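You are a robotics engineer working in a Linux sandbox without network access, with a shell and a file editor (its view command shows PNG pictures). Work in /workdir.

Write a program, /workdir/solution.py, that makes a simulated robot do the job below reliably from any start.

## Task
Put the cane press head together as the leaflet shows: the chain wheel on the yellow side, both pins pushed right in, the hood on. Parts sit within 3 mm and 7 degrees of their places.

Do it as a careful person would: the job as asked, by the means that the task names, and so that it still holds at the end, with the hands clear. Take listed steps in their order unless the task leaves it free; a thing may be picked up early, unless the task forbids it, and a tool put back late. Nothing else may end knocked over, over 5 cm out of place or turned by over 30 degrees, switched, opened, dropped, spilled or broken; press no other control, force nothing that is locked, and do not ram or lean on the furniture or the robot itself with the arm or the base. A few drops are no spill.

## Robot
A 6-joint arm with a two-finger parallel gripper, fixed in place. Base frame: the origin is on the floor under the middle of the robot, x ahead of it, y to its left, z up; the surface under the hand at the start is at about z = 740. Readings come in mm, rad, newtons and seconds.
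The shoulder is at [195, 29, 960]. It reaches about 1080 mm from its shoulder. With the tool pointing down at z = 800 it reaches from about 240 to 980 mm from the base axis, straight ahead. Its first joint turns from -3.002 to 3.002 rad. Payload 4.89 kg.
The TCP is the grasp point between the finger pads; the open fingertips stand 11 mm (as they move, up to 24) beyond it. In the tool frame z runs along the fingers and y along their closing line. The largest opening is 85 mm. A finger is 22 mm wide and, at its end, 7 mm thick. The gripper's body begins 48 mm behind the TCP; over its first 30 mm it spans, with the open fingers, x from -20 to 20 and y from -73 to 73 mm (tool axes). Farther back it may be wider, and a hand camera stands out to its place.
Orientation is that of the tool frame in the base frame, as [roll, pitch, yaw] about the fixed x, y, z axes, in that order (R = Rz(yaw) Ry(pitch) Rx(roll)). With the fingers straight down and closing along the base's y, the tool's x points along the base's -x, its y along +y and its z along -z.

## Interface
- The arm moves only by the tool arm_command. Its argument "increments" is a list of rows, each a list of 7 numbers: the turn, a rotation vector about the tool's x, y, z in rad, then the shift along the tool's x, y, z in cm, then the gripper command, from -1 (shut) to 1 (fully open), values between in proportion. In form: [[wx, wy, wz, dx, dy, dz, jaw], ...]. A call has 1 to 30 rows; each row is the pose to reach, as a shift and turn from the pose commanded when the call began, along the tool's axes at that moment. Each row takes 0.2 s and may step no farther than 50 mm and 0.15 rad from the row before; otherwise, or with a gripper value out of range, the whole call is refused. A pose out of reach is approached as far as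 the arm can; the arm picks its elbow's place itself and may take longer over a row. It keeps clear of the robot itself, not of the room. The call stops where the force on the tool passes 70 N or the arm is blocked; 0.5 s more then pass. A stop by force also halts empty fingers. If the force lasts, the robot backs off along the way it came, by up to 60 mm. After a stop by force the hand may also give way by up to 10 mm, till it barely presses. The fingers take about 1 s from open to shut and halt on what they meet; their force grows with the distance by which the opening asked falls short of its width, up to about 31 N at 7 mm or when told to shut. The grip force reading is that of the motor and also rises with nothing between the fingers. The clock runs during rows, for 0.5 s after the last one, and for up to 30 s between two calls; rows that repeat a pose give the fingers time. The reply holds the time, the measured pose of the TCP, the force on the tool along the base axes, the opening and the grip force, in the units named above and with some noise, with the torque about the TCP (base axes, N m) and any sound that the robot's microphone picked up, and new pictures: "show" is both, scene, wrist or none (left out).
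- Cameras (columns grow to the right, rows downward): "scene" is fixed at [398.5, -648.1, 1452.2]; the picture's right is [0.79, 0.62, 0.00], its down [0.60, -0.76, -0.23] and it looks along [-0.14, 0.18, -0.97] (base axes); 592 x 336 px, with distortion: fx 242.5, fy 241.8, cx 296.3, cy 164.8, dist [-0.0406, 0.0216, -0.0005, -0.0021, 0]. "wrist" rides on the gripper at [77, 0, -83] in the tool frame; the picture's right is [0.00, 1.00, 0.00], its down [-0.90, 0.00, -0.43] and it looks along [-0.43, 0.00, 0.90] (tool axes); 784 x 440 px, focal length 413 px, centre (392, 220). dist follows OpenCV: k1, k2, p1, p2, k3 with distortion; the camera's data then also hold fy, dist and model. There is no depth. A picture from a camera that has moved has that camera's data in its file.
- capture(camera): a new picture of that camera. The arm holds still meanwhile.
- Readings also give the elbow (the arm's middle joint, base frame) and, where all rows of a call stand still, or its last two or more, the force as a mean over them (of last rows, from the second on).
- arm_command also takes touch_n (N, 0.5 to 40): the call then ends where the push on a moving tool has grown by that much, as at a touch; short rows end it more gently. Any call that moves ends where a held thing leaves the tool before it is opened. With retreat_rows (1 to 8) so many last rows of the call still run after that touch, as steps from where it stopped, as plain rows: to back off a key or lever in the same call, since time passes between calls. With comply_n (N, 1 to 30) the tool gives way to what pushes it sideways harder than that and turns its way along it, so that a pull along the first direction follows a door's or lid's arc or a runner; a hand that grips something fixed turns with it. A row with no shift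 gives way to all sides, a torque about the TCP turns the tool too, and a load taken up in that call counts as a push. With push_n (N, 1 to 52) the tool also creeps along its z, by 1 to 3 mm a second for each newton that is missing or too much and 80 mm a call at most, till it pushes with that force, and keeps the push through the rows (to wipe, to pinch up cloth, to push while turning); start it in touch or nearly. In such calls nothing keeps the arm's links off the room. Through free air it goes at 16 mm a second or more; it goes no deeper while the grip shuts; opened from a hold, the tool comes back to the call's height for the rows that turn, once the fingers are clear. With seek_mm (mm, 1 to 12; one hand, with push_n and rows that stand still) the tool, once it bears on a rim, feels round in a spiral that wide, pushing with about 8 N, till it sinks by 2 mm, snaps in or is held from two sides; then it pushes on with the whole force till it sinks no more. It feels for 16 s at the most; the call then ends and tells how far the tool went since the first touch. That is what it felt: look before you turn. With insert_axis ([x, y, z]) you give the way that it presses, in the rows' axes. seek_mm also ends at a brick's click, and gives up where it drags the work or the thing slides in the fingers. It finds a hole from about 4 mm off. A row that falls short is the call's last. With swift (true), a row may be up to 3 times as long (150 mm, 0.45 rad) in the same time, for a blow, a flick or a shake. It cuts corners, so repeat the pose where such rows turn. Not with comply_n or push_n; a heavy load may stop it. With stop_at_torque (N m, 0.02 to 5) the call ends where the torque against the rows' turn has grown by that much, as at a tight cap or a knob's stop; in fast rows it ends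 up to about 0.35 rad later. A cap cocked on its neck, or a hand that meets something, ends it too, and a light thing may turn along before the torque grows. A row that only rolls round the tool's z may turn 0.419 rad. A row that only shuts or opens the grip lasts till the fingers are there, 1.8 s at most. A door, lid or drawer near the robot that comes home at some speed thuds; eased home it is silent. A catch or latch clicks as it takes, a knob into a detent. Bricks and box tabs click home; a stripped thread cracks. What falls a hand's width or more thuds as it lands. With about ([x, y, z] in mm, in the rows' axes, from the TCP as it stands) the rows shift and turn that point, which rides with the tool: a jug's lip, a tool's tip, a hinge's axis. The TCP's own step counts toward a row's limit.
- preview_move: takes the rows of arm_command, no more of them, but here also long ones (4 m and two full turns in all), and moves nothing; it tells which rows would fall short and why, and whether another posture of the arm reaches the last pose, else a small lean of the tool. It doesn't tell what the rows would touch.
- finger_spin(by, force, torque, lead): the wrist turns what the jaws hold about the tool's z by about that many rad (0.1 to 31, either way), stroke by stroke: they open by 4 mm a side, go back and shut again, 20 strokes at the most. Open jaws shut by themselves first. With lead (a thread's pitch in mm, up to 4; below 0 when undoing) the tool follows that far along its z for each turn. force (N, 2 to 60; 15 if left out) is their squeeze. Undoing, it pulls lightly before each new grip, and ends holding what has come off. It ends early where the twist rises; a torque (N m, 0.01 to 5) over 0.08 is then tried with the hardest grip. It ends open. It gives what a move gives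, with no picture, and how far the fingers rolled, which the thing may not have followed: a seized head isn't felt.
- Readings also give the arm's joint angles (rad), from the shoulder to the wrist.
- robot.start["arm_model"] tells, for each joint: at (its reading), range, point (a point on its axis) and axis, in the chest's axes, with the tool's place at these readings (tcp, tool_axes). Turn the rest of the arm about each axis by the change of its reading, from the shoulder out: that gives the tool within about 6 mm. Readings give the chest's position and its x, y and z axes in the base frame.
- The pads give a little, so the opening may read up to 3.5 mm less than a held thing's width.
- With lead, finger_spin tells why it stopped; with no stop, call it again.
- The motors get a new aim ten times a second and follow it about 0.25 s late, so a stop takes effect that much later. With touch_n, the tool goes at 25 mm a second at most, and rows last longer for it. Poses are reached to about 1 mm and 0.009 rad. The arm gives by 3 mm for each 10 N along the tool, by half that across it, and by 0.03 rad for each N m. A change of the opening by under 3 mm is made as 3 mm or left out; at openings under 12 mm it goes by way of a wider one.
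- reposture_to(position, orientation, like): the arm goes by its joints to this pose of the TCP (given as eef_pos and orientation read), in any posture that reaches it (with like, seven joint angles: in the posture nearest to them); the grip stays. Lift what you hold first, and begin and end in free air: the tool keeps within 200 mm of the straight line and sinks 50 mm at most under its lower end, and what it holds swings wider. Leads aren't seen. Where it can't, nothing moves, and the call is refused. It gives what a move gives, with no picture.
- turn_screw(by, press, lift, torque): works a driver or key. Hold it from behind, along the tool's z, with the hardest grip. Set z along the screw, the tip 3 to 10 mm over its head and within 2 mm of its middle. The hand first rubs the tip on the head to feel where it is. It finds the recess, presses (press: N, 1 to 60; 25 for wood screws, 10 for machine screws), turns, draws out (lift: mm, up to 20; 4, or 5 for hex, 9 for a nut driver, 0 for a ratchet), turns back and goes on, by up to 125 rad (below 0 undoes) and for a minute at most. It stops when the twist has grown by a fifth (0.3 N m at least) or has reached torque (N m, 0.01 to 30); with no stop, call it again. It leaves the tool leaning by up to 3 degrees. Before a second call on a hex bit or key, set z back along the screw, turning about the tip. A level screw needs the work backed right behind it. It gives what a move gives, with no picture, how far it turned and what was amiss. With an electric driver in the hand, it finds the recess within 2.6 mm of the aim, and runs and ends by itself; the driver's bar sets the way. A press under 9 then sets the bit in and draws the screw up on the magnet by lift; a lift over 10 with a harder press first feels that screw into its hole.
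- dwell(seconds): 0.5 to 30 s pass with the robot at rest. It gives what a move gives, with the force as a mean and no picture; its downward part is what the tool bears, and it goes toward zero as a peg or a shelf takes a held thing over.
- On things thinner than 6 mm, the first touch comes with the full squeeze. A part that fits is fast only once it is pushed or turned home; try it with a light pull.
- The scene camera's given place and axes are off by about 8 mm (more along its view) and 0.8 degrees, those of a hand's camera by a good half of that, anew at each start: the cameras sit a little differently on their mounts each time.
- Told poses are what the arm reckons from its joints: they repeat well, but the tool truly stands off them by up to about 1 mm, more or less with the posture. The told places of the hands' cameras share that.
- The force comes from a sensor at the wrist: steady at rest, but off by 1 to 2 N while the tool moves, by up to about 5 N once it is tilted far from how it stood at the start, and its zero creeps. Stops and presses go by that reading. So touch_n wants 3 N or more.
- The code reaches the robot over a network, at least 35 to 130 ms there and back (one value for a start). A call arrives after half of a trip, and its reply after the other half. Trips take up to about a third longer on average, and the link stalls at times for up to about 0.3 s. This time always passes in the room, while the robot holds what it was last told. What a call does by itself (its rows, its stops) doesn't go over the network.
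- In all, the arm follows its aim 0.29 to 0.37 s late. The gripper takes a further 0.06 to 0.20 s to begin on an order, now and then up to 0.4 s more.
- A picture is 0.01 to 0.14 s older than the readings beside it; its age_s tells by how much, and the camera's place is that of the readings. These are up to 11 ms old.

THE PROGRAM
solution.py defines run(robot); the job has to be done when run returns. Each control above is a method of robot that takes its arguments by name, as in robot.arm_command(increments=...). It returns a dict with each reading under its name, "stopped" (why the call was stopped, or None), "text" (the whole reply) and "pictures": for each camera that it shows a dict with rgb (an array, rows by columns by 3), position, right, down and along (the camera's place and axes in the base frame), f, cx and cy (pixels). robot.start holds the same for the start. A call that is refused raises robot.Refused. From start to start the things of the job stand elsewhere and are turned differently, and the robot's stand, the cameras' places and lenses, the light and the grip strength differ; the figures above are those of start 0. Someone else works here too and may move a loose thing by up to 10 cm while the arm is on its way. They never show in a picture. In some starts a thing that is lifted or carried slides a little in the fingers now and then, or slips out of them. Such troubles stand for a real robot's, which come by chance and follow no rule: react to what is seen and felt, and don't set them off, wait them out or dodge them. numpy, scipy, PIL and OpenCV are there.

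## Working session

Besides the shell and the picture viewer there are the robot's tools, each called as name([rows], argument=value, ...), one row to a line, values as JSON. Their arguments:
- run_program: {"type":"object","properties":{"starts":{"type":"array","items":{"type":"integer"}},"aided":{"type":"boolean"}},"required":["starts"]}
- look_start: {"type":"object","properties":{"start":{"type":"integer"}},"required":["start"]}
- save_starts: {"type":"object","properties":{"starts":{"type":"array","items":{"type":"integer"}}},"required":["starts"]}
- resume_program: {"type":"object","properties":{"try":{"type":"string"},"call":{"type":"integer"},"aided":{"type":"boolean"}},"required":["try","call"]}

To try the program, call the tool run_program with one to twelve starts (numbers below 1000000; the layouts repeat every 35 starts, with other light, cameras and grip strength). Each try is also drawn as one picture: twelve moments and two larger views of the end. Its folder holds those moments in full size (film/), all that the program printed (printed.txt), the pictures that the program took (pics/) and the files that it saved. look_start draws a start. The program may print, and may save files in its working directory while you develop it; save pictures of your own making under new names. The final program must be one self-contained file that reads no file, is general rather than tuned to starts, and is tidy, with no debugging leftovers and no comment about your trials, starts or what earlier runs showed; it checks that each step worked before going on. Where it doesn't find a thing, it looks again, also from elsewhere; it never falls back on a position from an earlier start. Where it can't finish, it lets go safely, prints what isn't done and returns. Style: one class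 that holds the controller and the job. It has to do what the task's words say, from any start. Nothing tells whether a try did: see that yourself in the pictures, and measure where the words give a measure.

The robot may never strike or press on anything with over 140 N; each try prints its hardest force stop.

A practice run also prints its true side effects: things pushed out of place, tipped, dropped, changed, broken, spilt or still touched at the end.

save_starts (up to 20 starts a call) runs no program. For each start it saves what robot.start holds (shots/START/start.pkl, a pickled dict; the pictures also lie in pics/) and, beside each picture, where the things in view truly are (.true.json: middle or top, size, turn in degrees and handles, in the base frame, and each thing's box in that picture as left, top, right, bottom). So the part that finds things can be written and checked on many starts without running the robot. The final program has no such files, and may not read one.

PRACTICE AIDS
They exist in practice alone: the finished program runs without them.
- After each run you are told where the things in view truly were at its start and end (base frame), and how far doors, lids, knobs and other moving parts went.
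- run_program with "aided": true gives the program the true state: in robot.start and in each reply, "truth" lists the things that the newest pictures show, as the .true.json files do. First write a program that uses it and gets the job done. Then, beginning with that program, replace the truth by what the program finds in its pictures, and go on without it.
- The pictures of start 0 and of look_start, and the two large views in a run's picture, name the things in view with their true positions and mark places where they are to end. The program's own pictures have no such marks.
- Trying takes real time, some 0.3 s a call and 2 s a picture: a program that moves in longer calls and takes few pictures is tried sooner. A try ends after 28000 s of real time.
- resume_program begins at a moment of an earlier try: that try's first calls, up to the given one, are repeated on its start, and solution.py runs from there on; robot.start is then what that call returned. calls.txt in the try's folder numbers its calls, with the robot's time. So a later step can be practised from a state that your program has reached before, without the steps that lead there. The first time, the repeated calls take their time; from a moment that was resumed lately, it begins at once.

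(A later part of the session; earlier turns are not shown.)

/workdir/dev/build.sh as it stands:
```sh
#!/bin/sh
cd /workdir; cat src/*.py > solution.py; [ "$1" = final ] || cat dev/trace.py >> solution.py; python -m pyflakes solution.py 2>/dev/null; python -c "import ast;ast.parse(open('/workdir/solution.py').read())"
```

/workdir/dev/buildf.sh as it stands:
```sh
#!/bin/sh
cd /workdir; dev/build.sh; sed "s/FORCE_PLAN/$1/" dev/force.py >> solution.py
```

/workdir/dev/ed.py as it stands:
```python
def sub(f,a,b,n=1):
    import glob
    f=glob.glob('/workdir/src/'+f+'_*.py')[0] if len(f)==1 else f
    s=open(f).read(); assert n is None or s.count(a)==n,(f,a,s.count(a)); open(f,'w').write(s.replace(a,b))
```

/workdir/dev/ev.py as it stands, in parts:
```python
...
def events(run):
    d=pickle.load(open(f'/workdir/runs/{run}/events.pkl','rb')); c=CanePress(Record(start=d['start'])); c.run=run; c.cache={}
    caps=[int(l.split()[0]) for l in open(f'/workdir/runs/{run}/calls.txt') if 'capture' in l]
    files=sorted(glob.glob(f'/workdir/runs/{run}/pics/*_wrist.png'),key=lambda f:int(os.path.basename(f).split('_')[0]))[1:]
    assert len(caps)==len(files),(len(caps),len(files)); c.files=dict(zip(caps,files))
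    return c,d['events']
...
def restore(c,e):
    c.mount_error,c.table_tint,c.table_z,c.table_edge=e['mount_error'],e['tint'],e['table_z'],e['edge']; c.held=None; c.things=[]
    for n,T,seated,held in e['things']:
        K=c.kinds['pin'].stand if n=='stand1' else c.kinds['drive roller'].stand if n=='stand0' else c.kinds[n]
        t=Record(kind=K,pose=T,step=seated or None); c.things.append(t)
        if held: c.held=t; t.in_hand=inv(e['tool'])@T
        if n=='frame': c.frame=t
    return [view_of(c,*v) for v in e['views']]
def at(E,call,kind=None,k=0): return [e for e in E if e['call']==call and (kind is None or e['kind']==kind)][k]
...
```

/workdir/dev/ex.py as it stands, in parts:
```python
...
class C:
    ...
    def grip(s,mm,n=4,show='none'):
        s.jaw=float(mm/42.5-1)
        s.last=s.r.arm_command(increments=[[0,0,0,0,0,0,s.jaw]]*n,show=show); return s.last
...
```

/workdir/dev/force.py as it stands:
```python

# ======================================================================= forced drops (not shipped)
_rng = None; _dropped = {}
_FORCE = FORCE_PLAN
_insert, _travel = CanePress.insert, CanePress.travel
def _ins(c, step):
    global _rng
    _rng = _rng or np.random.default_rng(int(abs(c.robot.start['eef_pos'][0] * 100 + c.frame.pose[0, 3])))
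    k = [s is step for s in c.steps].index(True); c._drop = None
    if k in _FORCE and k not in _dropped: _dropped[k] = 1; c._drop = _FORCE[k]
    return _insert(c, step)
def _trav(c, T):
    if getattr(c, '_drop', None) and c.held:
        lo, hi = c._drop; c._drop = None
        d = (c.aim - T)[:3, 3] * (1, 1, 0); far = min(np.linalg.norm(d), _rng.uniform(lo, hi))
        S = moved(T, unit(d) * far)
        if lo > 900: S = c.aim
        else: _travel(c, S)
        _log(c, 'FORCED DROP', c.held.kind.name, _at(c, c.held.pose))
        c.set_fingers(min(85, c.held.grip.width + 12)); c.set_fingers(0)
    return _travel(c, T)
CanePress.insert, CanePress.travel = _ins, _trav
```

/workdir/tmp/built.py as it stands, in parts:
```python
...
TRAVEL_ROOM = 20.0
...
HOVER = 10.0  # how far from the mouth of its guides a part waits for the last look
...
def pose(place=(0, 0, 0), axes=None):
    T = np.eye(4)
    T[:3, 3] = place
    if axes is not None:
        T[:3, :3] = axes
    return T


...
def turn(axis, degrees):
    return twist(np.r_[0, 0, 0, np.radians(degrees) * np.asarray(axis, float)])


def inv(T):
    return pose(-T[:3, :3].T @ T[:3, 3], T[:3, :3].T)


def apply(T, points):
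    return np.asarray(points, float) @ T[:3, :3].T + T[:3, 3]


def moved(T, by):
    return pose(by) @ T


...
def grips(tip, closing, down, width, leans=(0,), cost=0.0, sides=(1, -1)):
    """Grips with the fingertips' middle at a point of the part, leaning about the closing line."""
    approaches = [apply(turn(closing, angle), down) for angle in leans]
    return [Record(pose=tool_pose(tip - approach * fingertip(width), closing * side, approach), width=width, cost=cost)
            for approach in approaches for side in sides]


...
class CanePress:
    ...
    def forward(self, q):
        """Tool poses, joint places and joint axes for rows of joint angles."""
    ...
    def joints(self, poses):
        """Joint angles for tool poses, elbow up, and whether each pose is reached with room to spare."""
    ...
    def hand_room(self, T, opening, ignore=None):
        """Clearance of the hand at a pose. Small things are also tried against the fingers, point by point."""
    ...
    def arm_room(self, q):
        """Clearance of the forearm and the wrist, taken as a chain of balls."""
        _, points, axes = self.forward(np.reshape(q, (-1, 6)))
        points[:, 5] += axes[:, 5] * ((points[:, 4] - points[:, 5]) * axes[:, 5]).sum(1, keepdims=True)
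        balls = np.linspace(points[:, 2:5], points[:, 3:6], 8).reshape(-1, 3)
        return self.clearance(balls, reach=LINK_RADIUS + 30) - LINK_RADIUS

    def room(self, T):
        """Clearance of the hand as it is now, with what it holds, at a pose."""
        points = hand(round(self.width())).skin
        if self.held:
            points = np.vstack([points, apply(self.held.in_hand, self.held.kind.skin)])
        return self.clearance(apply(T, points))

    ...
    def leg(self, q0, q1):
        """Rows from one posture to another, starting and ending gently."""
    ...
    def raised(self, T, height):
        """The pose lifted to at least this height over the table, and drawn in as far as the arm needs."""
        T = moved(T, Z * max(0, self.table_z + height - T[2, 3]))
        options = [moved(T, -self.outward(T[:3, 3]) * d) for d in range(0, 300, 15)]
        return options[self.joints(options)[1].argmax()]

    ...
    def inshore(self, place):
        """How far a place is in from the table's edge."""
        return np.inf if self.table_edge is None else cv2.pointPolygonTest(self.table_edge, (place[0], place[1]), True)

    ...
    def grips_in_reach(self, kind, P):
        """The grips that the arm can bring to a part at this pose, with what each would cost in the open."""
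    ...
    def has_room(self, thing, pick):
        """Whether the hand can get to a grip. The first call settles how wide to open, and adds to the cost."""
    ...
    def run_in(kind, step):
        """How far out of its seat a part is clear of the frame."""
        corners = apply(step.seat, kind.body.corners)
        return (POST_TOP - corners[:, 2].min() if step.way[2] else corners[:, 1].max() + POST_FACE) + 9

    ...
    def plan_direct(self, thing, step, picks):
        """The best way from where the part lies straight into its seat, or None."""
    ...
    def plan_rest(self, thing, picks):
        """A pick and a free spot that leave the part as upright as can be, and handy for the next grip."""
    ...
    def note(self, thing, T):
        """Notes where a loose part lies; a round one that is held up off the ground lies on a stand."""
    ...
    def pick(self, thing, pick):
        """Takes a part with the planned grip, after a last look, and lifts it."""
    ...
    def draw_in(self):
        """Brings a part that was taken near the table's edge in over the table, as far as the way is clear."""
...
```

```bash
cd /workdir && grep -h "slipped out" runs/0[01]*/printed.txt runs/02[0-2]*/printed.txt | sort | uniq -c; ls runs | wc -l; grep -l FORCED runs/*/trace.txt | tr '\n' ' '; for r in 3 21 27 13; do echo == $r; grep -n -A400 "FORCED DROP pin" runs/023_start$r/trace.txt | grep -E "FORCED|locate pin|identify pin|direct|rest|RAISE" | head -14 | cut -c1-200; done
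```

```text
     20 Setback: the bronze bearing slipped out of the fingers.
     10 Setback: the cap bearing slipped out of the fingers.
      4 Setback: the hood slipped out of the fingers.
     10 Setback: the nylon bearing slipped out of the fingers.
      5 Setback: the pan slipped out of the fingers.
110
runs/017_start1/trace.txt runs/017_start6/trace.txt runs/017_start8/trace.txt runs/017_start9/trace.txt runs/018_start1/trace.txt runs/018_start35/trace.txt runs/018_start37/trace.txt runs/018_start6/trace.txt runs/023_start0/trace.txt runs/023_start13/trace.txt runs/023_start21/trace.txt runs/023_start27/trace.txt runs/023_start3/trace.txt runs/023_start8/trace.txt == 3
461:408 881s    FORCED DROP pin [-136 -63 134] up[-0.02 0.00 1.00]
464-410 884s     RAISE the pin slipped out of the fingers
477-434 916s   locate pin 0.48 [-232 -132 29] up[0.00 -0.18 0.98] | 0.42 [-122 -68 12] up[-0.09 -0.07 0.99]
480-438 932s    identify pin sup 0.65 len 813 match 0 merit 0.45 err[-1 1 0] tilt90[-232 -132 29] up[-0.01 -0.06 1.00]
482-438 932s   direct cost 2.0 lean 0/0 short 0 open 36 w 20
508-462 982s    identify pin sup 0.58 len 827 match 0 merit 0.37 err[-2 1 2] tilt84[-122 -68 11] up[-0.09 0.79 0.61]
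509-464 985s    identify pin sup 0.57 len 1191 match 0 merit 0.35 err[-2 1 2] tilt84[-122 -68 11] up[-0.09 -0.01 1.00]
510-466 990s    identify pin sup 0.56 len 1571 match 0 merit 0.40 err[-2 1 2] tilt84[-122 -68 11] up[-0.08 0.12 0.99]
512-466 990s   direct None
513-466 990s   rest None
514-466 990s   RAISE no pin is to be had
527-490 1025s   locate pin 0.40 [-122 -67 11] up[-0.02 0.11 0.99]
530-494 1039s    identify pin sup 0.60 len 831 match 0 merit 0.40 err[-2 1 3] tilt84[-122 -68 11] up[-0.08 0.30 0.95]
532-494 1039s   direct None
== 21
420:363 783s    FORCED DROP pin [-138 -101 103] up[-0.02 -0.00 1.00]
423-365 785s     RAISE the pin slipped out of the fingers
436-389 818s   locate pin 0.45 [-120 -109 11] up[-0.07 -0.23 0.97] | 0.45 [-229 -176 29] up[-0.02 0.07 1.00]
439-393 831s    identify pin sup 0.63 len 902 match 0 merit 0.39 err[-1 1 3] tilt84[-119 -109 11] up[-0.09 0.08 0.99]
440-395 834s    identify pin sup 0.60 len 1271 match 0 merit 0.36 err[-1 1 2] tilt84[-119 -109 11] up[-0.08 -0.43 0.90]
441-397 837s    identify pin sup 0.59 len 1729 match 0 merit 0.39 err[-1 1 2] tilt84[-119 -109 11] up[-0.08 -0.48 0.87]
443-397 837s   direct None
444-397 837s   rest None
446-401 846s    identify pin sup 0.67 len 864 match 0 merit 0.49 err[-1 1 0] tilt90[-229 -176 29] up[-0.02 0.23 0.97]
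448-401 846s   direct cost 2.1 lean 1/0 short 0 open 36 w 20
473-425 893s    identify pin sup 0.61 len 903 match 0 merit 0.37 err[-1 2 2] tilt84[-120 -109 10] up[-0.08 0.07 0.99]
474-427 896s    identify pin sup 0.62 len 1265 match 0 merit 0.37 err[-1 2 2] tilt84[-119 -109 10] up[-0.08 -0.37 0.92]
475-429 900s    identify pin sup 0.58 len 1735 match 0 merit 0.38 err[-1 2 2] tilt84[-119 -109 10] up[-0.09 -0.14 0.99]
477-429 900s   direct None
== 27
484:377 813s    FORCED DROP pin [-133 -58 134] up[-0.02 -0.01 1.00]
487-379 815s     RAISE the pin slipped out of the fingers
500-403 848s   locate pin 0.41 [-218 -103 29] up[-0.00 -0.04 1.00] | 0.38 [-132 -77 20] up[-0.11 -0.18 0.98]
525-411 868s    identify pin sup 0.49 len 786 match 0 merit 0.37 err[1 -0 -1] tilt90[-218 -103 29] up[-0.02 0.22 0.98]
526-413 871s    identify pin sup 0.53 len 1136 match 0 merit 0.42 err[1 0 -1] tilt90[-218 -102 29] up[-0.02 0.18 0.98]
528-413 871s   direct cost 2.3 lean 1/0 short 0 open 36 w 20
568-437 919s    identify pin sup 0.51 len 794 match 0 merit 0.38 err[1 0 1] tilt84[-132 -77 21] up[-0.08 0.03 1.00]
569-439 922s    identify pin sup 0.57 len 1166 match 0 merit 0.36 err[-1 0 1] tilt84[-132 -77 21] up[-0.09 0.84 0.54]
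570-441 925s    identify pin sup 0.51 len 1530 match 0 merit 0.40 err[1 0 1] tilt84[-132 -77 21] up[-0.08 0.27 0.96]
572-441 925s   direct None
573-441 925s   rest None
574-441 925s   RAISE no pin is to be had
587-465 957s   locate pin 0.45 [-131 -77 22] up[-0.09 -0.02 1.00]
590-469 972s    identify pin sup 0.47 len 784 match 0 merit 0.31 err[0 -0 -1] tilt84[-132 -77 20] up[-0.12 0.15 0.98]
== 13
528:398 909s    FORCED DROP pin [-191 -66 104] up[-0.02 0.00 1.00]
531-400 912s     RAISE the pin slipped out of the fingers
544-424 942s   locate pin 0.47 [-308 -132 30] up[0.01 -0.00 1.00] | 0.41 [-129 -68 10] up[-0.10 0.11 0.99]
547-428 956s    identify pin sup 0.62 len 731 match 0 merit 0.45 err[-0 -2 -2] tilt90[-309 -131 28] up[-0.02 -0.00 1.00]
549-428 956s   direct cost 2.2 lean 0/0 short 0 open 36 w 20
575-452 1007s    identify pin sup 0.61 len 737 match 0 merit 0.45 err[1 -2 -2] tilt84[-129 -68 10] up[-0.10 0.37 0.92]
577-452 1007s   direct cost 4.7 lean 6/0 short 0 open 29 w 20
578-452 1007s   rest cost 2.9 lean 6/6[-380 40 20] up[-0.10 0.00 0.99]
589-466 1036s    identify pin sup 0.68 len 924 match 0 merit 0.45 err[-0 -2 -0] tilt84[-380 39 21] up[-0.10 -0.07 0.99]
591-466 1036s   direct cost 2.8 lean 5/0 short 0 open 36 w 20
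597:473 1050s    FORCED DROP pin [-185 21 201] up[0.00 -0.00 1.00]
600-475 1053s     RAISE the pin slipped out of the fingers
613-499 1085s   locate pin 0.44 [-118 24 10] up[0.05 -0.29 0.96]
616-503 1100s    identify pin sup 0.56 len 895 match 0 merit 0.46 err[-0 -2 0] tilt93[-118 23 11] up[0.05 0.47 0.88]
```

```bash
cd /workdir && grep -h FORCED runs/01[78]*/trace.txt | awk '{print $5}' | sort | uniq -c; for r in 0 3 21 27; do echo == $r; grep -B9 "no clear way" runs/023_start$r/trace.txt | cut -c1-170; done; grep -B3 -A3 "no bronze" runs/023_start13/trace.txt | cut -c1-200
```

```text
      8 bronze
      2 cap
      2 nylon
== 0
484 1035s   inspect 
488 1049s    identify hood sup 0.48 len 2620 match 0 merit 0.45 err[1 2 -1] tilt0[78 -243 18] up[0.00 0.01 1.00]
488 1049s    shake 0.48 -> 0.48 [0.0 0.0 0.0 0.0 0.0 0.0]
488 1049s   direct cost 0.3 lean 0/0 short 0 open 42 w 26
488 1049s   pick 
490 1052s    fit hood sup 0.49 len 1836 err[1 2 -1] tilt0 moved [0.2 -0.7 -0.0 0.1 0.1 -0.3]
492 1056s    creep True left [0.1 -0.7 -0.3] F [-1.0 0.7 -0.1]
493 1057s    fingers 0 -> 25.9 F [1.3 0.3 0.2]
495 1062s   insert hood 
495 1062s    RAISE no clear way for the arm
--
523 1107s   inspect 
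527 1119s    identify hood sup 0.45 len 2276 match 0 merit 0.42 err[1 1 -1] tilt0[79 -242 18] up[0.00 0.01 1.00]
527 1119s    shake 0.45 -> 0.49 [-0.3 -0.7 -0.1 2.0 -0.3 -0.4]
527 1119s   direct cost 0.3 lean 2/0 short 0 open 42 w 26
527 1119s   pick 
529 1122s    fit hood sup 0.51 len 1850 err[1 2 -1] tilt0 moved [0.7 -0.0 -0.0 0.0 0.1 0.0]
531 1126s    creep True left [-0.2 0.4 0.4] F [-0.8 0.2 -0.2]
532 1127s    fingers 0 -> 25.9 F [1.2 0.2 -0.1]
534 1132s   insert hood 
534 1132s    RAISE no clear way for the arm
--
562 1174s   inspect 
566 1187s    identify hood sup 0.48 len 2581 match 0 merit 0.45 err[1 1 -1] tilt0[79 -243 17] up[0.01 0.02 1.00]
566 1187s    shake 0.48 -> 0.48 [0.0 0.0 0.0 0.0 0.0 0.0]
566 1187s   direct cost 0.3 lean 1/0 short 0 open 42 w 26
566 1187s   pick 
568 1191s    fit hood sup 0.55 len 1833 err[1 2 -1] tilt0 moved [0.4 -0.7 -0.0 0.0 0.2 -0.1]
570 1195s    creep True left [0.4 0.1 0.6] F [-1.2 0.3 0.4]
571 1197s    fingers 0 -> 25.9 F [1.1 0.2 0.3]
573 1202s   insert hood 
573 1202s    RAISE no clear way for the arm
== 3
219 492s    identify plain roller sup 0.63 len 1307 match 0 merit 0.52 err[-1 2 -0] tilt90[304 63 37] up[0.01 0.10 0.99]
219 492s    shake 0.63 -> 0.63 [0.0 0.0 0.0 0.0 0.0 0.0]
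219 492s   direct cost 7.6 lean 43/19 short 0 open 49 w 40
219 492s   rest None
219 492s   pick 
221 498s    fit plain roller sup 0.55 len 1128 err[-1 2 0] tilt90 moved [-0.2 -0.1 0.0 0.0 -0.0 -0.1]
223 502s    creep True left [0.2 -0.1 -0.2] F [-1.7 -1.1 0.5]
224 504s    fingers 0 -> 39.2 F [-1.1 1.9 0.8]
225 505s   insert plain roller 
225 505s    RAISE no clear way for the arm
== 21
251 544s   inspect 
255 553s    identify plain roller sup 0.67 len 1418 match 0 merit 0.52 err[-1 0 1] tilt90[261 62 38] up[0.00 0.43 0.90]
255 553s    shake 0.67 -> 0.67 [0.0 0.0 0.0 0.0 0.0 0.0]
255 553s   direct cost 3.4 lean 31/10 short 0 open 56 w 40
255 553s   pick 
257 560s    fit plain roller sup 0.62 len 1196 err[-1 0 1] tilt90 moved [0.1 0.0 0.0 0.0 0.0 -0.0]
259 564s    creep True left [0.1 0.6 0.6] F [-0.5 0.4 0.6]
260 566s    fingers 0 -> 40.0 F [0.0 0.3 0.8]
261 567s   insert plain roller 
261 567s    RAISE no clear way for the arm
== 27
235 503s   inspect 
239 512s    identify plain roller sup 0.56 len 1375 match 0 merit 0.47 err[1 0 -0] tilt90[274 86 37] up[0.01 0.48 0.88]
239 512s    shake 0.56 -> 0.56 [0.0 0.0 0.0 0.0 0.0 0.0]
239 512s   direct cost 1.8 lean 30/0 short 0 open 56 w 40
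239 512s   pick 
241 516s    fit plain roller sup 0.58 len 1134 err[0 1 -0] tilt90 moved [-0.2 0.4 0.0 -0.0 0.1 -0.1]
243 520s    creep True left [-0.3 0.5 -0.5] F [0.4 -0.1 0.1]
244 521s    fingers 0 -> 39.6 F [-0.3 -0.2 0.9]
245 522s   insert plain roller 
245 522s    RAISE no clear way for the arm
69 164s      shake 0.72 -> 0.72 [0.0 0.0 0.0 0.0 0.0 0.0]
69 164s    seat [0.1 -0.5 -0.4 0.5 -0.1 -1.2]
69 164s  do bronze bearing cpu 39
69 164s   RAISE no bronze bearing is to be had
69 164s  back_off 
69 164s  survey cpu 39
69 164s   find_frame 
```

```bash
cd /workdir && export OMP_NUM_THREADS=1 OPENBLAS_NUM_THREADS=1 && cat dev/off.py | head -40; sed -n '490,500p' runs/023_start0/calls.txt | cut -c1-200; grep -A12 "^573 " runs/023_start0/trace.txt | cut -c1-150 | tail -5; grep -A30 "do hood" runs/023_start0/trace.txt | tail -32 | cut -c1-150
```

```text
# offline helpers
import pickle,sys,time,os
import numpy as np,cv2
src=''.join(open('/workdir/src/'+f).read() for f in sorted(os.listdir('/workdir/src')) if f.endswith('.py'))
open(f'/workdir/tmp/b{os.getpid()}','w').write(src); os.replace(f'/workdir/tmp/b{os.getpid()}','/workdir/tmp/built.py')
sys.path.insert(0,'/workdir/tmp')
from built import *
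import built
NAMES={'cane press frame':'frame','juice pan':'pan','locking pin':'pin','roller hood':'hood','cane press head leaflet':'leaflet','cane bearing board':'board','cane roller board':'board'}
def truths(lists):
    out={}
    for L in lists:
        for t in L:
            n=NAMES.get(t['name'],t['name'])
            if not any(np.linalg.norm(np.subtract(t['centre'],o['centre']))<3 for o in out.get(n,[])): out.setdefault(n,[]).append(t)
    return out
def overlay(c,view,things=None,k=1):
    im=cv2.resize(np.clip(view.rgb[...,::-1],0,255).astype(np.uint8),None,fx=k,fy=k,interpolation=cv2.INTER_CUBIC)
    for t in (things or c.things):
        M=inv(c.camera(view))@t.pose; b=t.kind.body; i=visible_edges(b,inv(M)[:3,3])
        A=apply(M,b.point[i]-b.step[i]*.3);B=apply(M,b.point[i]+b.step[i]*.3); ok=A[:,2]>20
        for a,b_ in zip(pixels(view,A[ok]),pixels(view,B[ok])):
            if abs(a).max()<3000: cv2.line(im,tuple((((a+.5)*k-.5)*16).astype(int).tolist()),tuple((((b_+.5)*k-.5)*16).astype(int).tolist()),(255,0,255),1,cv2.LINE_AA,4)
    return im
def crop(c,view,t,size=200,things=None,half=None,plain=False):
    uv=c.project(view,apply(t.pose,t.kind.body.corners)); m=(uv.min(0)+uv.max(0))/2; h=half or np.ptp(uv,axis=0).max()*.65
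    k=size/2/h
    v=Record(**vars(view)); A=np.array([[k,0,size/2-k*m[0]],[0,k,size/2-k*m[1]]])
    v.rgb=255*(np.clip(cv2.warpAffine(view.rgb,A,(size,size),flags=cv2.INTER_CUBIC),0,255)/255)**.75; v.f=view.f*k; v.centre=view.centre*k+A[:,2]
    if plain: return v.rgb[...,::-1].astype(np.uint8).copy()
    return overlay(c,v,things or [t])
def grid(ims,cols,path):
    ims=list(ims)
    while len(ims)%cols: ims.append(ims[0]*0)
    cv2.imwrite(path,np.vstack([np.hstack(ims[i:i+cols]) for i in range(0,len(ims),cols)]))
def label(im,s):
    cv2.putText(im,str(s),(3,14),0,.45,(0,0,0),3); cv2.putText(im,str(s),(3,14),0,.45,(0,255,255),1); return im
def load(s,run='010'):
    d=pickle.load(open(f'/workdir/runs/{run}_start{s}/log.pkl','rb'))
    c=CanePress(Record(start=d['start'])); TR=truths([e['truth'] for e in d['log']])
490 1051.8 s capture
491 1052.8 s arm_command
492 1055.8 s arm_command
493 1057.4 s arm_command
494 1058.7 s arm_command
495 1062.0 s arm_command
496 1064.2 s arm_command
497 1067.8 s arm_command
498 1068.9 s arm_command
499 1070.5 s arm_command
500 1074.6 s arm_command
585 1223s     fit frame sup 0.72 len 9695 err[0 1 1] tilt0 moved [0.1 0.1 0.2 0.0 -0.0 0.1]
601 1245s   calibrate 
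601 1245s    fit frame sup 0.62 len 18299 err[0 1 1] tilt0 moved [-0.0 0.0 -0.0 0.0 -0.0 -0.1]
601 1245s   identify leaflet sup 0.60 len 3517 match 0 merit 0.49 err[0 3 1] tilt0[56 252 1] up[0.00 -0.00 1.00]
601 1245s   identify leaflet sup 0.59 len 2918 match 0 merit 0.48 err[-0 2 1] tilt0[56 252 1] up[-0.00 -0.00 1.00]
601 1245s   locate hood 0.55 [79 -243 17] up[0.00 -0.02 1.00]
601 1245s  do hood cpu 196
601 1245s   inspect 
605 1259s    identify hood sup 0.48 len 2588 match 0 merit 0.43 err[1 1 -1] tilt0[79 -242 18] up[0.01 0.06 1.00]
605 1259s    shake 0.48 -> 0.48 [0.0 0.0 0.0 0.0 0.0 0.0]
605 1259s   direct cost 0.4 lean 3/0 short 0 open 42 w 26
605 1259s   pick 
607 1262s    fit hood sup 0.51 len 1838 err[1 2 -1] tilt0 moved [0.4 -0.6 0.1 -0.0 -0.0 -0.1]
609 1266s    creep True left [0.3 0.4 0.0] F [-1.3 0.1 -0.1]
610 1268s    fingers 0 -> 25.9 F [0.7 0.9 0.1]
612 1272s   insert hood 
614 1276s    track_frame 
614 1276s     fit frame sup 0.61 len 1560 err[0 1 1] tilt0 moved [-0.1 -0.3 -0.1 -0.0 0.0 -0.3]
614 1276s     measure_grip 
614 1276s      fit hood sup 0.62 len 2023 err[-0 2 -0] tilt3 moved [-0.2 0.9 -0.3 -1.0 0.1 0.1]
614 1276s      shake 0.62 -> 0.62 [0.0 0.0 0.0 0.0 0.0 0.0]
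614 1276s      shake 0.59 -> 0.59 [0.0 0.0 0.0 0.0 0.0 0.0]
614 1276s    in hand [1.3 -0.2 0.3 0.1 -1.0 -0.1] by origin [0.9 -0.2 0.3] err[-0 2 -0] tilt3
616 1282s    creep True left [0.1 0.5 3.2] F [-1.8 0.8 5.6]
616 1282s    let go F [-1.8 0.8 5.6] at [0.2 0.5 176.2]
617 1284s     fingers 35 -> 34.7 F [1.0 0.6 0.1]
618 1285s   check hood 
618 1285s     view_seat hood 
622 1292s      track_frame 
622 1292s       fit frame sup 0.53 len 2305 err[0 1 1] tilt0 moved [0.0 0.7 0.1 0.0 -0.0 -0.1]
622 1292s      fit hood sup 0.60 len 2468 err[1 2 0] tilt0 moved [-0.3 1.1 -0.5 1.1 0.1 -0.0]
622 1292s      shake 0.60 -> 0.60 [0.0 0.0 0.0 0.0 0.0 0.0]
622 1292s      fit hood sup 0.49 len 2482 err[1 2 1] tilt0 moved [-0.3 0.6 -4.6 -3.9 1.0 -0.9]
622 1292s      fit hood sup 0.29 len 2573 err[-0 1 14] tilt0 moved [0.8 1.7 3.0 -1.8 -2.7 0.9]
622 1292s      fit hood sup 0.28 len 2595 err[1 0 15] tilt0 moved [-0.2 2.3 -0.6 -2.4 -0.8 0.2]
622 1292s    seat [-0.3 1.1 -0.5 1.1 0.1 -0.0]
622 1292s  withdraw 
```

```bash
cd /workdir && export OMP_NUM_THREADS=1 OPENBLAS_NUM_THREADS=1 && cat > tmp/t1.py <<'E'
from ev import *
np.set_printoptions(linewidth=200,precision=1,suppress=True)
c,E=events('023_start0')
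e=at(E,490,'hood'); restore(c,e)
hood=[t for t in c.things if t.kind.name=='hood'][0]
step=c.steps[-1]
for t in c.things:
    if t.step: t.seat=inv(c.frame.pose)@t.pose
plan=c.plan_direct(hood,step,c.grips_in_reach(hood.kind,hood.pose))
hood.grip=plan.pick.grip; hood.seat=plan.seat; hood.in_hand=inv(hood.grip.pose); c.held=hood
c.reply=dict(opening=26); c.opening=0
c.aim=moved(plan.pick.tool,30*Z)
def follow(poses,**k):
    c.aim=poses[-1]; print('follow',len(poses),apply(inv(c.frame.pose),c.aim[:3,3])); return True
c.follow=follow
print('inshore',c.inshore(c.aim[:3,3]),'room',c.room(c.aim))
c.draw_in(); print('room',c.room(c.aim), c.arm_room(c.joints([c.aim])[0]))
T=c.frame.pose@pose(-step.way*(c.run_in(hood.kind,step)+HOVER))@hood.seat@hood.grip.pose
ends=(c.room(c.aim),c.room(T)); print(ends, c.joints([c.aim,T]))
for height in (0, 130, 190, 250, 300, 350, 420):
    way = [c.aim] + [c.raised(S, height) for S in (c.aim, T) if S[2, 3] < c.table_z + height - 5] + [T]
    stops = c.joints(way)[0]
    q = np.vstack([c.leg(a, b) for a, b in zip(stops, stops[1:])])
    print(height,c.arm_room(q),np.array([c.room(S) for S in c.forward(q)[0]]))
E
PYTHONPATH=dev python3 tmp/t1.py
```

```text
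Traceback (most recent call last):
  File "/workdir/tmp/t1.py", line 1, in <module>
    from ev import *
  File "/workdir/dev/ev.py", line 2, in <module>
    from off import *
  File "/workdir/dev/off.py", line 3, in <module>
    import numpy as np,cv2
ModuleNotFoundError: No module named 'cv2'
```

```bash
cd /workdir && export OMP_NUM_THREADS=1 OPENBLAS_NUM_THREADS=1 && cat > tmp/t2.py <<'E'
from ev import *
np.set_printoptions(linewidth=200,precision=1,suppress=True)
def extra():
    found=[]
    across,down=Y,-Z
    for x,w,depth in ((0,20,5.5),(-4,20,5.5),(24,6,4),(40,6,3.5)):
        for angle in (0,15,-15,30,-30,45,-45):
            ap=apply(turn(Y,angle),down)
            tip=X*x+down*(depth-11*abs(np.sin(np.radians(angle)))+2*abs(angle)/45)
            for g in grips(tip,Y,ap,w,cost=3): g.tag=(x,w,angle); found.append(g)
    return found
for run,call in (('023_start3',466),('023_start21',429),('023_start27',441),('023_start13',503)):
    c,E=events(run); e=at(E,call,'pin'); restore(c,e); c.reply=dict(opening=85)
    pin=[t for t in c.things if t.kind.name=='pin' and not t.step][0]; c.note(pin,e['pose'])
    F=inv(c.frame.pose)@pin.pose; print(run,F[:3,3],F[:3,0].round(2))
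    picks=c.grips_in_reach(pin.kind,pin.pose); print(len(picks),np.array([c.hand_room(p.tool,20,pin) for p in picks]).max(),sum(c.has_room(pin,p) for p in picks))
    pin.kind.grips=extra(); picks=c.grips_in_reach(pin.kind,pin.pose)
    print(len(picks),[(p.grip.tag,int(p.grip.pose[1,1]),round(p.cost,1)) for p in picks if c.has_room(pin,p)])
    r=c.plan_rest(pin,picks); print(r and r.pick.grip.tag)
E
PYTHONPATH=dev:$PYTHONPATH python tmp/t2.py
```

```text
023_start3 [-121.9  -68.1   11.1] [ 0.1  1.  -0.1]
50 0.1502867935539598 0
40 []
None
023_start21 [-119.4 -108.7   10.1] [ 0.2  1.  -0.1]
50 -0.011498241137587684 0
20 [((24, 6, 0), 1, np.float64(4.9)), ((24, 6, -15), 1, np.float64(4.7)), ((24, 6, -30), 1, np.float64(5.5)), ((24, 6, -45), 1, np.float64(6.4)), ((40, 6, -45), 1, np.float64(6.4))]
(24, 6, -15)
023_start27 [-131.9  -77.    21.4] [ 0.1  1.  -0.1]
50 -1.5543007866818925 0
48 []
None
023_start13 [-118.2   23.3   10.9] [-1.   0.   0.1]
42 0.30501171275034267 0
56 [((0, 20, 15), -1, np.float64(4.0)), ((0, 20, 30), 1, np.float64(4.6)), ((0, 20, 30), -1, np.float64(4.7)), ((0, 20, 45), 1, np.float64(5.4)), ((0, 20, 45), -1, np.float64(5.6)), ((-4, 20, 15), -1, np.float64(4.6)), ((-4, 20, 30), 1, np.float64(4.6)), ((-4, 20, 30), -1, np.float64(4.8)), ((-4, 20, 45), 1, np.float64(5.5)), ((-4, 20, 45), -1, np.float64(5.7)), ((24, 6, 0), -1, np.float64(3.5)), ((24, 6, 15), 1, np.float64(4.2)), ((24, 6, 15), -1, np.float64(3.7)), ((24, 6, 30), 1, np.float64(4.0)), ((24, 6, 30), -1, np.float64(4.2)), ((24, 6, 45), 1, np.float64(4.6)), ((24, 6, 45), -1, np.float64(4.7)), ((40, 6, 0), -1, np.float64(3.4)), ((40, 6, 15), 1, np.float64(3.5)), ((40, 6, 15), -1, np.float64(3.7)), ((40, 6, 30), 1, np.float64(4.0)), ((40, 6, 30), -1, np.float64(4.2)), ((40, 6, 45), 1, np.float64(4.5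)), ((40, 6, 45), -1, np.float64(4.7))]
(24, 6, 0)
```

```bash
cd /workdir && export OMP_NUM_THREADS=1 OPENBLAS_NUM_THREADS=1 && cat > tmp/t2.py <<'E'
from ev import *
np.set_printoptions(linewidth=200,precision=1,suppress=True)
def extra():
    found=[]
    for x,w,depth in ((0,20,4),(-7,20,4),(-11,20,4),(25,6,4)):
      for spin in (0,12,-12):
        across, down = apply(turn(X, spin), [Y, -Z])
        for angle in (0,15,-15,30,-30):
            ap=apply(turn(across,angle),down)
            tip=X*x+down*(depth-6*abs(np.sin(np.radians(angle)))-abs(spin)/6)
            for g in grips(tip,across,ap,w,cost=3): g.tag=(x,spin,angle); found.append(g)
    return found
for run,call in (('023_start3',466),('023_start21',429),('023_start27',441),('023_start13',503)):
    c,E=events(run); e=at(E,call,'pin'); restore(c,e); c.reply=dict(opening=85)
    pin=[t for t in c.things if t.kind.name=='pin' and not t.step][0]; c.note(pin,e['pose'])
    F=inv(c.frame.pose)@pin.pose; print(run,F[:3,3],F[:3,0].round(2), [(t.kind.name,apply(inv(c.frame.pose),t.pose[:3,3])) for t in c.things if t.kind.name in('stand','board')])
    pin.kind.grips=extra(); picks=c.grips_in_reach(pin.kind,pin.pose)
    print(len(picks),[(p.grip.tag,int(np.sign(p.grip.pose[1,1]))) for p in picks if c.has_room(pin,p)][:20])
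    r=c.plan_rest(pin,picks); print(r and r.pick.grip.tag)
    if not r:
        things=c.things
        for p in picks[:6]:
            out=[]
            for t in things:
                c.things=[t]; d=c.hand_room(p.tool,p.grip.width+9,pin)
                if d<3.9: out.append((t.kind.name,round(d,1)))
            print(p.grip.tag,out)
        c.things=things
E
PYTHONPATH=dev:$PYTHONPATH python tmp/t2.py
```

```text
023_start3 [-121.9  -68.1   11.1] [ 0.1  1.  -0.1] [('stand', array([304.1, -25.5,  37.9])), ('stand', array([304.1,  62.7,  37.9])), ('stand', array([-170.9, -128.7,   28.2])), ('board', array([-272.2,  -35.4,   -1.1])), ('board', array([303.4, -37.2,  -0.7])), ('stand', array([-231.9, -132.2,   29. ]))]
98 [((-7, 12, -15), 1), ((-7, 12, -15), -1), ((-7, 12, -30), 1), ((-7, 12, -30), -1), ((-11, 12, -15), 1), ((-11, 12, -15), -1), ((-11, 12, -30), 1), ((-11, 12, -30), -1)]
(-11, 12, -15)
023_start21 [-119.4 -108.7   10.1] [ 0.2  1.  -0.1] [('stand', array([272.7, -25.3,  37.3])), ('stand', array([260.7,  62.1,  37.3])), ('stand', array([-168.6, -170.2,   28.4])), ('board', array([-273.1,  -80.4,   -1.5])), ('board', array([273.9, -36.6,  -1.6])), ('stand', array([-228.7, -175.8,   28.6]))]
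53 [((0, 12, 0), 1), ((0, 12, -15), 1), ((-7, 12, 0), 1), ((-7, 12, -15), 1), ((-7, 12, -30), 1), ((-11, 12, 0), 1), ((-11, 12, -15), 1), ((-11, 12, -30), 1), ((25, 0, 0), 1), ((25, 0, -15), 1), ((25, 0, -30), 1), ((25, 12, -15), 1), ((25, -12, 0), 1), ((25, -12, -15), 1)]
(-7, 12, 0)
023_start27 [-131.9  -77.    21.4] [ 0.1  1.  -0.1] [('stand', array([272.7,  -1.2,  38.5])), ('stand', array([274.8,  85.6,  38.2])), ('stand', array([-157.6, -104.1,   29.4])), ('board', array([-249.3,   -2.8,   -0.8])), ('board', array([272.1, -13.7,  -1.1])), ('stand', array([-217.4, -102.8,   29.8]))]
116 [((25, 12, -30), 1), ((25, 12, -30), -1)]
(25, 12, -30)
023_start13 [-118.2   23.3   10.9] [-1.   0.   0.1] [('stand', array([276.1, -62.9,  37.8])), ('stand', array([291.1,  22.3,  38.5])), ('stand', array([-249.6, -142.3,   28.8])), ('stand', array([-308.9, -132.4,   28. ])), ('board', array([-327. ,  -28.4,   -0.8])), ('board', array([274.4, -76.5,  -1.1]))]
120 [((0, 0, 15), -1), ((0, 0, 30), 1), ((0, 0, 30), -1), ((0, 12, 0), 1), ((0, 12, 15), 1), ((0, 12, 15), -1), ((0, 12, 30), 1), ((0, 12, 30), -1), ((0, -12, 15), -1), ((0, -12, 30), 1), ((0, -12, 30), -1), ((-7, 0, 30), 1), ((-7, 0, 30), -1), ((-7, -12, 30), 1), ((-7, -12, 30), -1), ((25, 0, 0), -1), ((25, 0, 15), 1), ((25, 0, 15), -1), ((25, 0, 30), 1), ((25, 0, 30), -1)]
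(25, 0, 0)
```

```bash
cd /workdir && cat dev/ed.py && cp -r src tmp/src_022 && cat > tmp/e1.py <<'E'
from ed import sub
sub('d','''    def leg(self, q0, q1):
        """Rows from one posture to another, starting and ending gently."""
        poses = self.forward(np.linspace(q0, q1, 41))[0]
''','''    def leg(self, path):
        """Rows along a path of postures, starting and ending gently."""
        poses = self.forward(path)[0]
''')
sub('d','''        share = np.interp(pace / pace[-1] * effort[-1], effort, np.linspace(0, 1, 41))
        return q0 + np.outer(share, q1 - q0)
''','''        return np.column_stack([np.interp(pace / pace[-1] * effort[-1], effort, angles) for angles in path.T])
''')
sub('d','''    def travel(self, T):
''','''    def rise(self, T, height):
        """The postures on a straight line from a pose up to this height; just one if it is that high already."""
        return self.joints(np.linspace(T, self.raised(T, height), 21) if T[2, 3] < self.table_z + height - 5 else T)[0]

    def travel(self, T):
''')
sub('d','''            way = [self.aim] + [self.raised(S, height) for S in (self.aim, T) if S[2, 3] < self.table_z + height - 5] + [T]
            stops = self.joints(way)[0]
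            q = np.vstack([self.leg(a, b) for a, b in zip(stops, stops[1:])])
            fine = np.vstack([(np.vstack([stops[:1], q[:-1]]) + q) / 2, q[:-1]])
''','''            up, down = self.rise(self.aim, height), self.rise(T, height)[::-1]
            q = np.vstack([self.leg(path) for path in (up, np.linspace(up[-1], down[0], 41), down) if len(path) > 1])
            fine = np.vstack([(np.vstack([up[:1], q[:-1]]) + q) / 2, q[:-1]])
''')
sub('h','''            q, reached = self.joints(way)
            if reached.all() and self.arm_room(q) > 10 and all(self.room(T) > 4 + 12 * k for k, T in zip(shares, way)):
                self.follow(way)
''','''            q, reached = self.joints(way)
            needs = list(zip(way, 4 + 12 * shares)) + [(moved(way[-1], up * Z), TRAVEL_ROOM) for up in (30, 60, 90)]
            if reached.all() and self.arm_room(q) > 10 and all(self.room(T) > need for T, need in needs):
                self.follow(way)
''')
sub('b','''            found += grips(tip, across, approach, 20, cost=cost + (angle > 0), sides=(1,))
    return found
''','''            found += grips(tip, across, approach, 20, cost=cost + (angle > 0), sides=(1,))
    # Shallow grips on the head and the shaft serve to bring a pin out of a tight place.
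    for (x, width), spin, angle in itertools.product(((-7, 20), (25, 6)), (0, 12, -12), (0, 15, -15, 30, -30)):
        across, down = apply(turn(X, spin), [Y, -Z])
        found += grips(x * X + down * (4 - abs(angle) / 10 - abs(spin) / 6), across, down, width, (angle,), 4 + abs(spin) / 12)
    return found
''')
E
export OMP_NUM_THREADS=1 OPENBLAS_NUM_THREADS=1 PYTHONPATH=dev:$PYTHONPATH; python tmp/e1.py && sed -i 's/pin.kind.grips=extra(); //; s/p.grip.tag/p.grip.width/g; s/r.pick.grip.tag/r.pick.cost/' tmp/t2.py && python tmp/t2.py | cut -c1-150 && python - <<'E'
import re
s=open('tmp/t1.py').read()
s=s[:s.index('for height')]+'''
import time; t=time.time(); c.travel(T); print(time.time()-t)
'''
open('tmp/t1.py','w').write(s)
E
python tmp/t1.py
```

```text
def sub(f,a,b,n=1):
    import glob
    f=glob.glob('/workdir/src/'+f+'_*.py')[0] if len(f)==1 else f
    s=open(f).read(); assert n is None or s.count(a)==n,(f,a,s.count(a)); open(f,'w').write(s.replace(a,b))
023_start3 [-121.9  -68.1   11.1] [ 0.1  1.  -0.1] [('stand', array([304.1, -25.5,  37.9])), ('stand', array([304.1,  62.7,  37.9])), ('stand', array(
99 [(20, 1), (20, -1), (20, 1), (20, -1)]
6.2825523690037475
023_start21 [-119.4 -108.7   10.1] [ 0.2  1.  -0.1] [('stand', array([272.7, -25.3,  37.3])), ('stand', array([260.7,  62.1,  37.3])), ('stand', array
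76 [(20, 1), (20, 1), (20, 1), (6, 1), (6, 1), (6, 1), (6, 1), (6, 1), (6, 1)]
5.6390920963538465
023_start27 [-131.9  -77.    21.4] [ 0.1  1.  -0.1] [('stand', array([272.7,  -1.2,  38.5])), ('stand', array([274.8,  85.6,  38.2])), ('stand', array
108 [(6, 1), (6, -1)]
8.82971872011768
023_start13 [-118.2   23.3   10.9] [-1.   0.   0.1] [('stand', array([276.1, -62.9,  37.8])), ('stand', array([291.1,  22.3,  38.5])), ('stand', array
102 [(20, 1), (20, -1), (20, 1), (20, -1), (6, -1), (6, 1), (6, -1), (6, 1), (6, -1), (6, -1), (6, 1), (6, -1), (6, 1), (6, -1), (6, -1), (6, 1), (6, 
4.520145774930209
inshore 30.647993401085333 room 19.159575009144874
follow 12 [  59.3 -130.3  115. ]
room 30.0 30.0
(30.0, np.float64(19.000000000000227)) (array([[-1.5,  0.3,  1.9,  2.3,  1.6, -0.3],
       [-1.2,  0.4,  1.5,  1.9,  1.6, -0.5]]), array([ True,  True]))
follow 12 [  0.    0.  226.3]
0.10909628868103027
```

```bash
cd /workdir && rm -rf runs/023_*/pics; dev/buildf.sh "{9:(999,999),10:(60,150),11:(20,120)}"
```

```text
(no output)
```

run_program(starts=[3,13,21,27], aided=true)

```text
start 3: the program ran to its end; ended at 1661 s after 878 calls; force stops 0; side effects: mia hood on the floor; picture: runs/024_start3/film.png
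truly, at the start (base frame, mm): cane press frame middle [830.0, -370.0, 823.0], turned -90.0 degrees; bronze bearing middle [927.0, -329.0, 751.0], turned 13.0 degrees; bronze bearing middle [706.0, -372.0, 751.0], turned -105.0 degrees; nylon bearing middle [886.0, -247.0, 758.0], turned -87.0 degrees; nylon bearing middle [711.0, -303.0, 761.0], turned 145.0 degrees; cap bearing middle [890.0, -25.0, 768.0], turned -98.0 degrees; cap bearing middle [753.0, -63.0, 768.0], turned -174.0 degrees; juice pan middle [755.0, 62.0, 755.0], turned 11.0 degrees; locking pin middle [732.0, -137.0, 769.0], turned -87.0 degrees; locking pin middle [735.0, -197.0, 769.0], turned -87.0 degrees; drive roller middle [804.0, -676.0, 778.0], turned -1.0 degrees; plain roller middle [892.0, -674.0, 778.0], turned -1.0 degrees; roller hood middle [674.0, -596.0, 769.0], turned -60.0 degrees
truly, at the end (base frame, mm): cane press frame middle [830.0, -370.0, 823.0], turned -90.0 degrees; bronze bearing middle [830.0, -310.0, 789.0], turned -91.0 degrees; bronze bearing middle [830.0, -431.0, 789.0], turned -90.0 degrees; nylon bearing middle [831.0, -310.0, 821.0], turned -90.0 degrees; nylon bearing middle [831.0, -430.0, 821.0], turned 90.0 degrees; cap bearing middle [831.0, -310.0, 860.0], turned -90.0 degrees; cap bearing middle [830.0, -430.0, 860.0], turned -90.0 degrees; juice pan middle [830.0, -371.0, 763.0], turned 90.0 degrees; locking pin middle [825.0, -430.0, 882.0], turned -90.0 degrees; locking pin middle [825.0, -309.0, 882.0], turned 90.0 degrees; drive roller middle [831.0, -373.0, 799.0], turned -180.0 degrees; plain roller middle [831.0, -371.0, 841.0], turned 180.0 degrees; cane press head leaflet middle [1114.0, -398.0, 873.0], turned -103.0 degrees; cane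 bearing board middle [795.0, -97.0, 755.0], turned -87.0 degrees; cane roller board middle [793.0, -673.0, 759.0], turned -91.0 degrees
Setback: the bronze bearing slipped out of the fingers.
Setback: the pin slipped out of the fingers.
Setback: the pin slipped out of the fingers.
Setback: the hood slipped out of the fingers.
Setback: no hood is to be had.
Setback: no hood is to be had.
Setback: no hood is to be had.
Setback: no hood is to be had.
Setback: no hood is to be had.
Setback: no hood is to be had.
Setback: no hood is to be had.
Setback: no hood is to be had.
Setback: no hood is to be had.
Setback: no hood is to be had.
Setback: no hood is to be had.
Setback: no hood is to be had.
Setback: no hood is to be had.
Setback: no hood is to be had.
Setback: no hood is to be had.
Setback: no hood is to be had.
Not done: hood.
cpu 267 calls 878

start 13: the program ran to its end; ended at 1672 s after 879 calls; force stops 0; side effects: none; picture: runs/024_start13/film.png
truly, at the start (base frame, mm): cane press frame middle [499.0, -621.0, 823.0], turned -130.0 degrees; bronze bearing middle [513.0, -273.0, 751.0], turned -76.0 degrees; bronze bearing middle [446.0, -499.0, 751.0], turned -156.0 degrees; nylon bearing middle [611.0, -522.0, 753.0], turned 104.0 degrees; nylon bearing middle [727.0, -397.0, 771.0], turned 67.0 degrees; cap bearing middle [787.0, -263.0, 763.0], turned 111.0 degrees; cap bearing middle [700.0, -182.0, 768.0], turned -15.0 degrees; juice pan middle [860.0, -328.0, 757.0], turned -57.0 degrees; locking pin middle [617.0, -324.0, 769.0], turned -139.0 degrees; locking pin middle [572.0, -363.0, 769.0], turned -139.0 degrees; drive roller middle [273.0, -794.0, 778.0], turned -50.0 degrees; plain roller middle [332.0, -860.0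, 778.0], turned -50.0 degrees; roller hood middle [209.0, -754.0, 769.0], turned 39.0 degrees
truly, at the end (base frame, mm): cane press frame middle [499.0, -621.0, 823.0], turned -130.0 degrees; bronze bearing middle [538.0, -575.0, 789.0], turned -129.0 degrees; bronze bearing middle [461.0, -667.0, 789.0], turned -130.0 degrees; nylon bearing middle [461.0, -667.0, 821.0], turned -129.0 degrees; nylon bearing middle [537.0, -575.0, 821.0], turned 50.0 degrees; cap bearing middle [461.0, -667.0, 860.0], turned 51.0 degrees; cap bearing middle [537.0, -574.0, 860.0], turned -130.0 degrees; juice pan middle [499.0, -620.0, 763.0], turned 51.0 degrees; locking pin middle [458.0, -663.0, 882.0], turned -130.0 degrees; locking pin middle [534.0, -571.0, 882.0], turned -130.0 degrees; drive roller middle [498.0, -623.0, 799.0], turned -40.0 degrees; plain roller middle [500.0, -621.0, 841.0], turned 140.0 degrees; cane press head leaflet middle [709.0, -799.0, 873.0], turned -125.0 degrees; cane roller board middle [265.0, -786.0, 759.0], turned -139.0 degrees
Setback: no bronze bearing is to be had.
Setback: the pin slipped out of the fingers.
Setback: the pin slipped out of the fingers.
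Setback: the hood slipped out of the fingers.
Setback: no hood is to be had.
Setback: no hood is to be had.
Setback: no hood is to be had.
Setback: no hood is to be had.
Setback: no hood is to be had.
Setback: no hood is to be had.
Setback: no hood is to be had.
Setback: no hood is to be had.
Setback: no hood is to be had.
Setback: no hood is to be had.
Setback: no hood is to be had.
Setback: no hood is to be had.
Setback: no hood is to be had.
Setback: no hood is to be had.
Setback: no hood is to be had.
Setback: no hood is to be had.
Not done: hood.
cpu 276 calls 879

start 21: the program ran to its end; ended at 1732 s after 927 calls; force stops 0; side effects: none; picture: runs/024_start21/film.png
truly, at the start (base frame, mm): cane press frame middle [855.0, -328.0, 823.0], turned -95.0 degrees; bronze bearing middle [688.0, 100.0, 756.0], turned -44.0 degrees; bronze bearing middle [680.0, -215.0, 751.0], turned -126.0 degrees; nylon bearing middle [972.0, 56.0, 761.0], turned 149.0 degrees; nylon bearing middle [972.0, -38.0, 765.0], turned 74.0 degrees; cap bearing middle [622.0, -170.0, 758.0], turned -13.0 degrees; cap bearing middle [867.0, -94.0, 768.0], turned 99.0 degrees; juice pan middle [710.0, -28.0, 760.0], turned 5.0 degrees; locking pin middle [735.0, -84.0, 769.0], turned -90.0 degrees; locking pin middle [735.0, -144.0, 769.0], turned -90.0 degrees; drive roller middle [804.0, -600.0, 778.0], turned 2.0 degrees; plain roller middle [891.0, -594.0, 778.0], turned 2.0 degrees; roller hood middle [662.0, -509.0, 769.0], turned 70.0 degrees
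truly, at the end (base frame, mm): cane press frame middle [855.0, -328.0, 823.0], turned -95.0 degrees; bronze bearing middle [860.0, -269.0, 789.0], turned -95.0 degrees; bronze bearing middle [849.0, -388.0, 789.0], turned -95.0 degrees; nylon bearing middle [849.0, -388.0, 821.0], turned 85.0 degrees; nylon bearing middle [860.0, -268.0, 821.0], turned -95.0 degrees; cap bearing middle [848.0, -389.0, 860.0], turned -95.0 degrees; cap bearing middle [860.0, -268.0, 860.0], turned 84.0 degrees; juice pan middle [855.0, -328.0, 763.0], turned -96.0 degrees; locking pin middle [844.0, -388.0, 882.0], turned -95.0 degrees; locking pin middle [855.0, -268.0, 882.0], turned 85.0 degrees; drive roller middle [854.0, -330.0, 799.0], turned 175.0 degrees; plain roller middle [854.0, -328.0, 841.0], turned -5.0 degrees; roller hood middle [660.0, -298.0, 759.0], turned 71.0 degrees; cane press head leaflet middle [1105.0, -287.0, 873.0], turned -88.0 degrees; cane roller board middle [792.0, -599.0, 759.0], turned -88.0 degrees; cane bearing board middle [800.0, -49.0, 755.0], turned -90.0 degrees
Setback: the pan sits askew in the fingers.
Setback: the nylon bearing slipped out of the fingers.
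Setback: the cap bearing slipped out of the fingers.
Setback: the pin slipped out of the fingers.
Setback: the pin slipped out of the fingers.
Setback: the hood slipped out of the fingers.
Setback: no hood is to be had.
Setback: no hood is to be had.
Setback: no hood is to be had.
Setback: no hood is to be had.
Setback: no hood is to be had.
Setback: no hood is to be had.
Setback: no hood is to be had.
Setback: no hood is to be had.
Setback: no hood is to be had.
Setback: no hood is to be had.
Setback: no hood is to be had.
Setback: no hood is to be had.
Setback: no hood is to be had.
Setback: no hood is to be had.
Not done: hood.
cpu 289 calls 927

start 27: the program ran to its end; ended at 1779 s after 941 calls; force stops 0; side effects: mia hood on the floor; picture: runs/024_start27/film.png
truly, at the start (base frame, mm): cane press frame middle [346.0, -724.0, 823.0], turned -134.0 degrees; bronze bearing middle [597.0, -442.0, 761.0], turned -36.0 degrees; bronze bearing middle [522.0, -380.0, 761.0], turned -10.0 degrees; nylon bearing middle [750.0, -534.0, 761.0], turned -146.0 degrees; nylon bearing middle [439.0, -818.0, 761.0], turned -174.0 degrees; cap bearing middle [394.0, -407.0, 753.0], turned -77.0 degrees; cap bearing middle [354.0, -451.0, 757.0], turned -172.0 degrees; juice pan middle [654.0, -482.0, 758.0], turned -152.0 degrees; locking pin middle [445.0, -520.0, 769.0], turned -135.0 degrees; locking pin middle [402.0, -562.0, 769.0], turned -135.0 degrees; drive roller middle [155.0, -922.0, 778.0], turned -45.0 degrees; roller hood middle [125.0, -794.0, 769.0], turned -106.0 degrees; cane bearing board middle [515.0, -541.0, 755.0], turned -135.0 degrees
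truly, at the end (base frame, mm): cane press frame middle [346.0, -724.0, 823.0], turned -134.0 degrees; bronze bearing middle [305.0, -768.0, 789.0], turned -133.0 degrees; bronze bearing middle [387.0, -680.0, 789.0], turned -134.0 degrees; nylon bearing middle [386.0, -681.0, 821.0], turned -133.0 degrees; nylon bearing middle [304.0, -768.0, 821.0], turned -133.0 degrees; cap bearing middle [387.0, -680.0, 860.0], turned -134.0 degrees; cap bearing middle [304.0, -767.0, 860.0], turned 46.0 degrees; juice pan middle [346.0, -724.0, 763.0], turned -134.0 degrees; locking pin middle [300.0, -764.0, 882.0], turned -132.0 degrees; locking pin middle [384.0, -677.0, 882.0], turned -134.0 degrees; drive roller middle [345.0, -726.0, 799.0], turned 137.0 degrees; plain roller middle [346.0, -724.0, 841.0], turned 136.0 degrees; cane bearing board middle [515.0, -542.0, 755.0], turned -135.0 degrees; cane roller board middle [149.0, -912.0, 759.0], turned -135.0 degrees; cane press head leaflet middle [558.0, -925.0, 873.0], turned -141.0 degrees
Setback: the pin slipped out of the fingers.
Setback: no pin is to be had.
Setback: no pin is to be had.
Setback: no pin is to be had.
Setback: no pin is to be had.
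Setback: no pin is to be had.
Setback: no pin is to be had.
Setback: no pin is to be had.
Setback: no pin is to be had.
Setback: no pin is to be had.
Setback: no pin is to be had.
Setback: no pin is to be had.
Setback: no pin is to be had.
Setback: no pin is to be had.
Setback: no pin is to be had.
Setback: the pin slipped out of the fingers.
Setback: the hood slipped out of the fingers.
Setback: no hood is to be had.
Setback: no hood is to be had.
Setback: no hood is to be had.
Not done: hood.
cpu 330 calls 941
```

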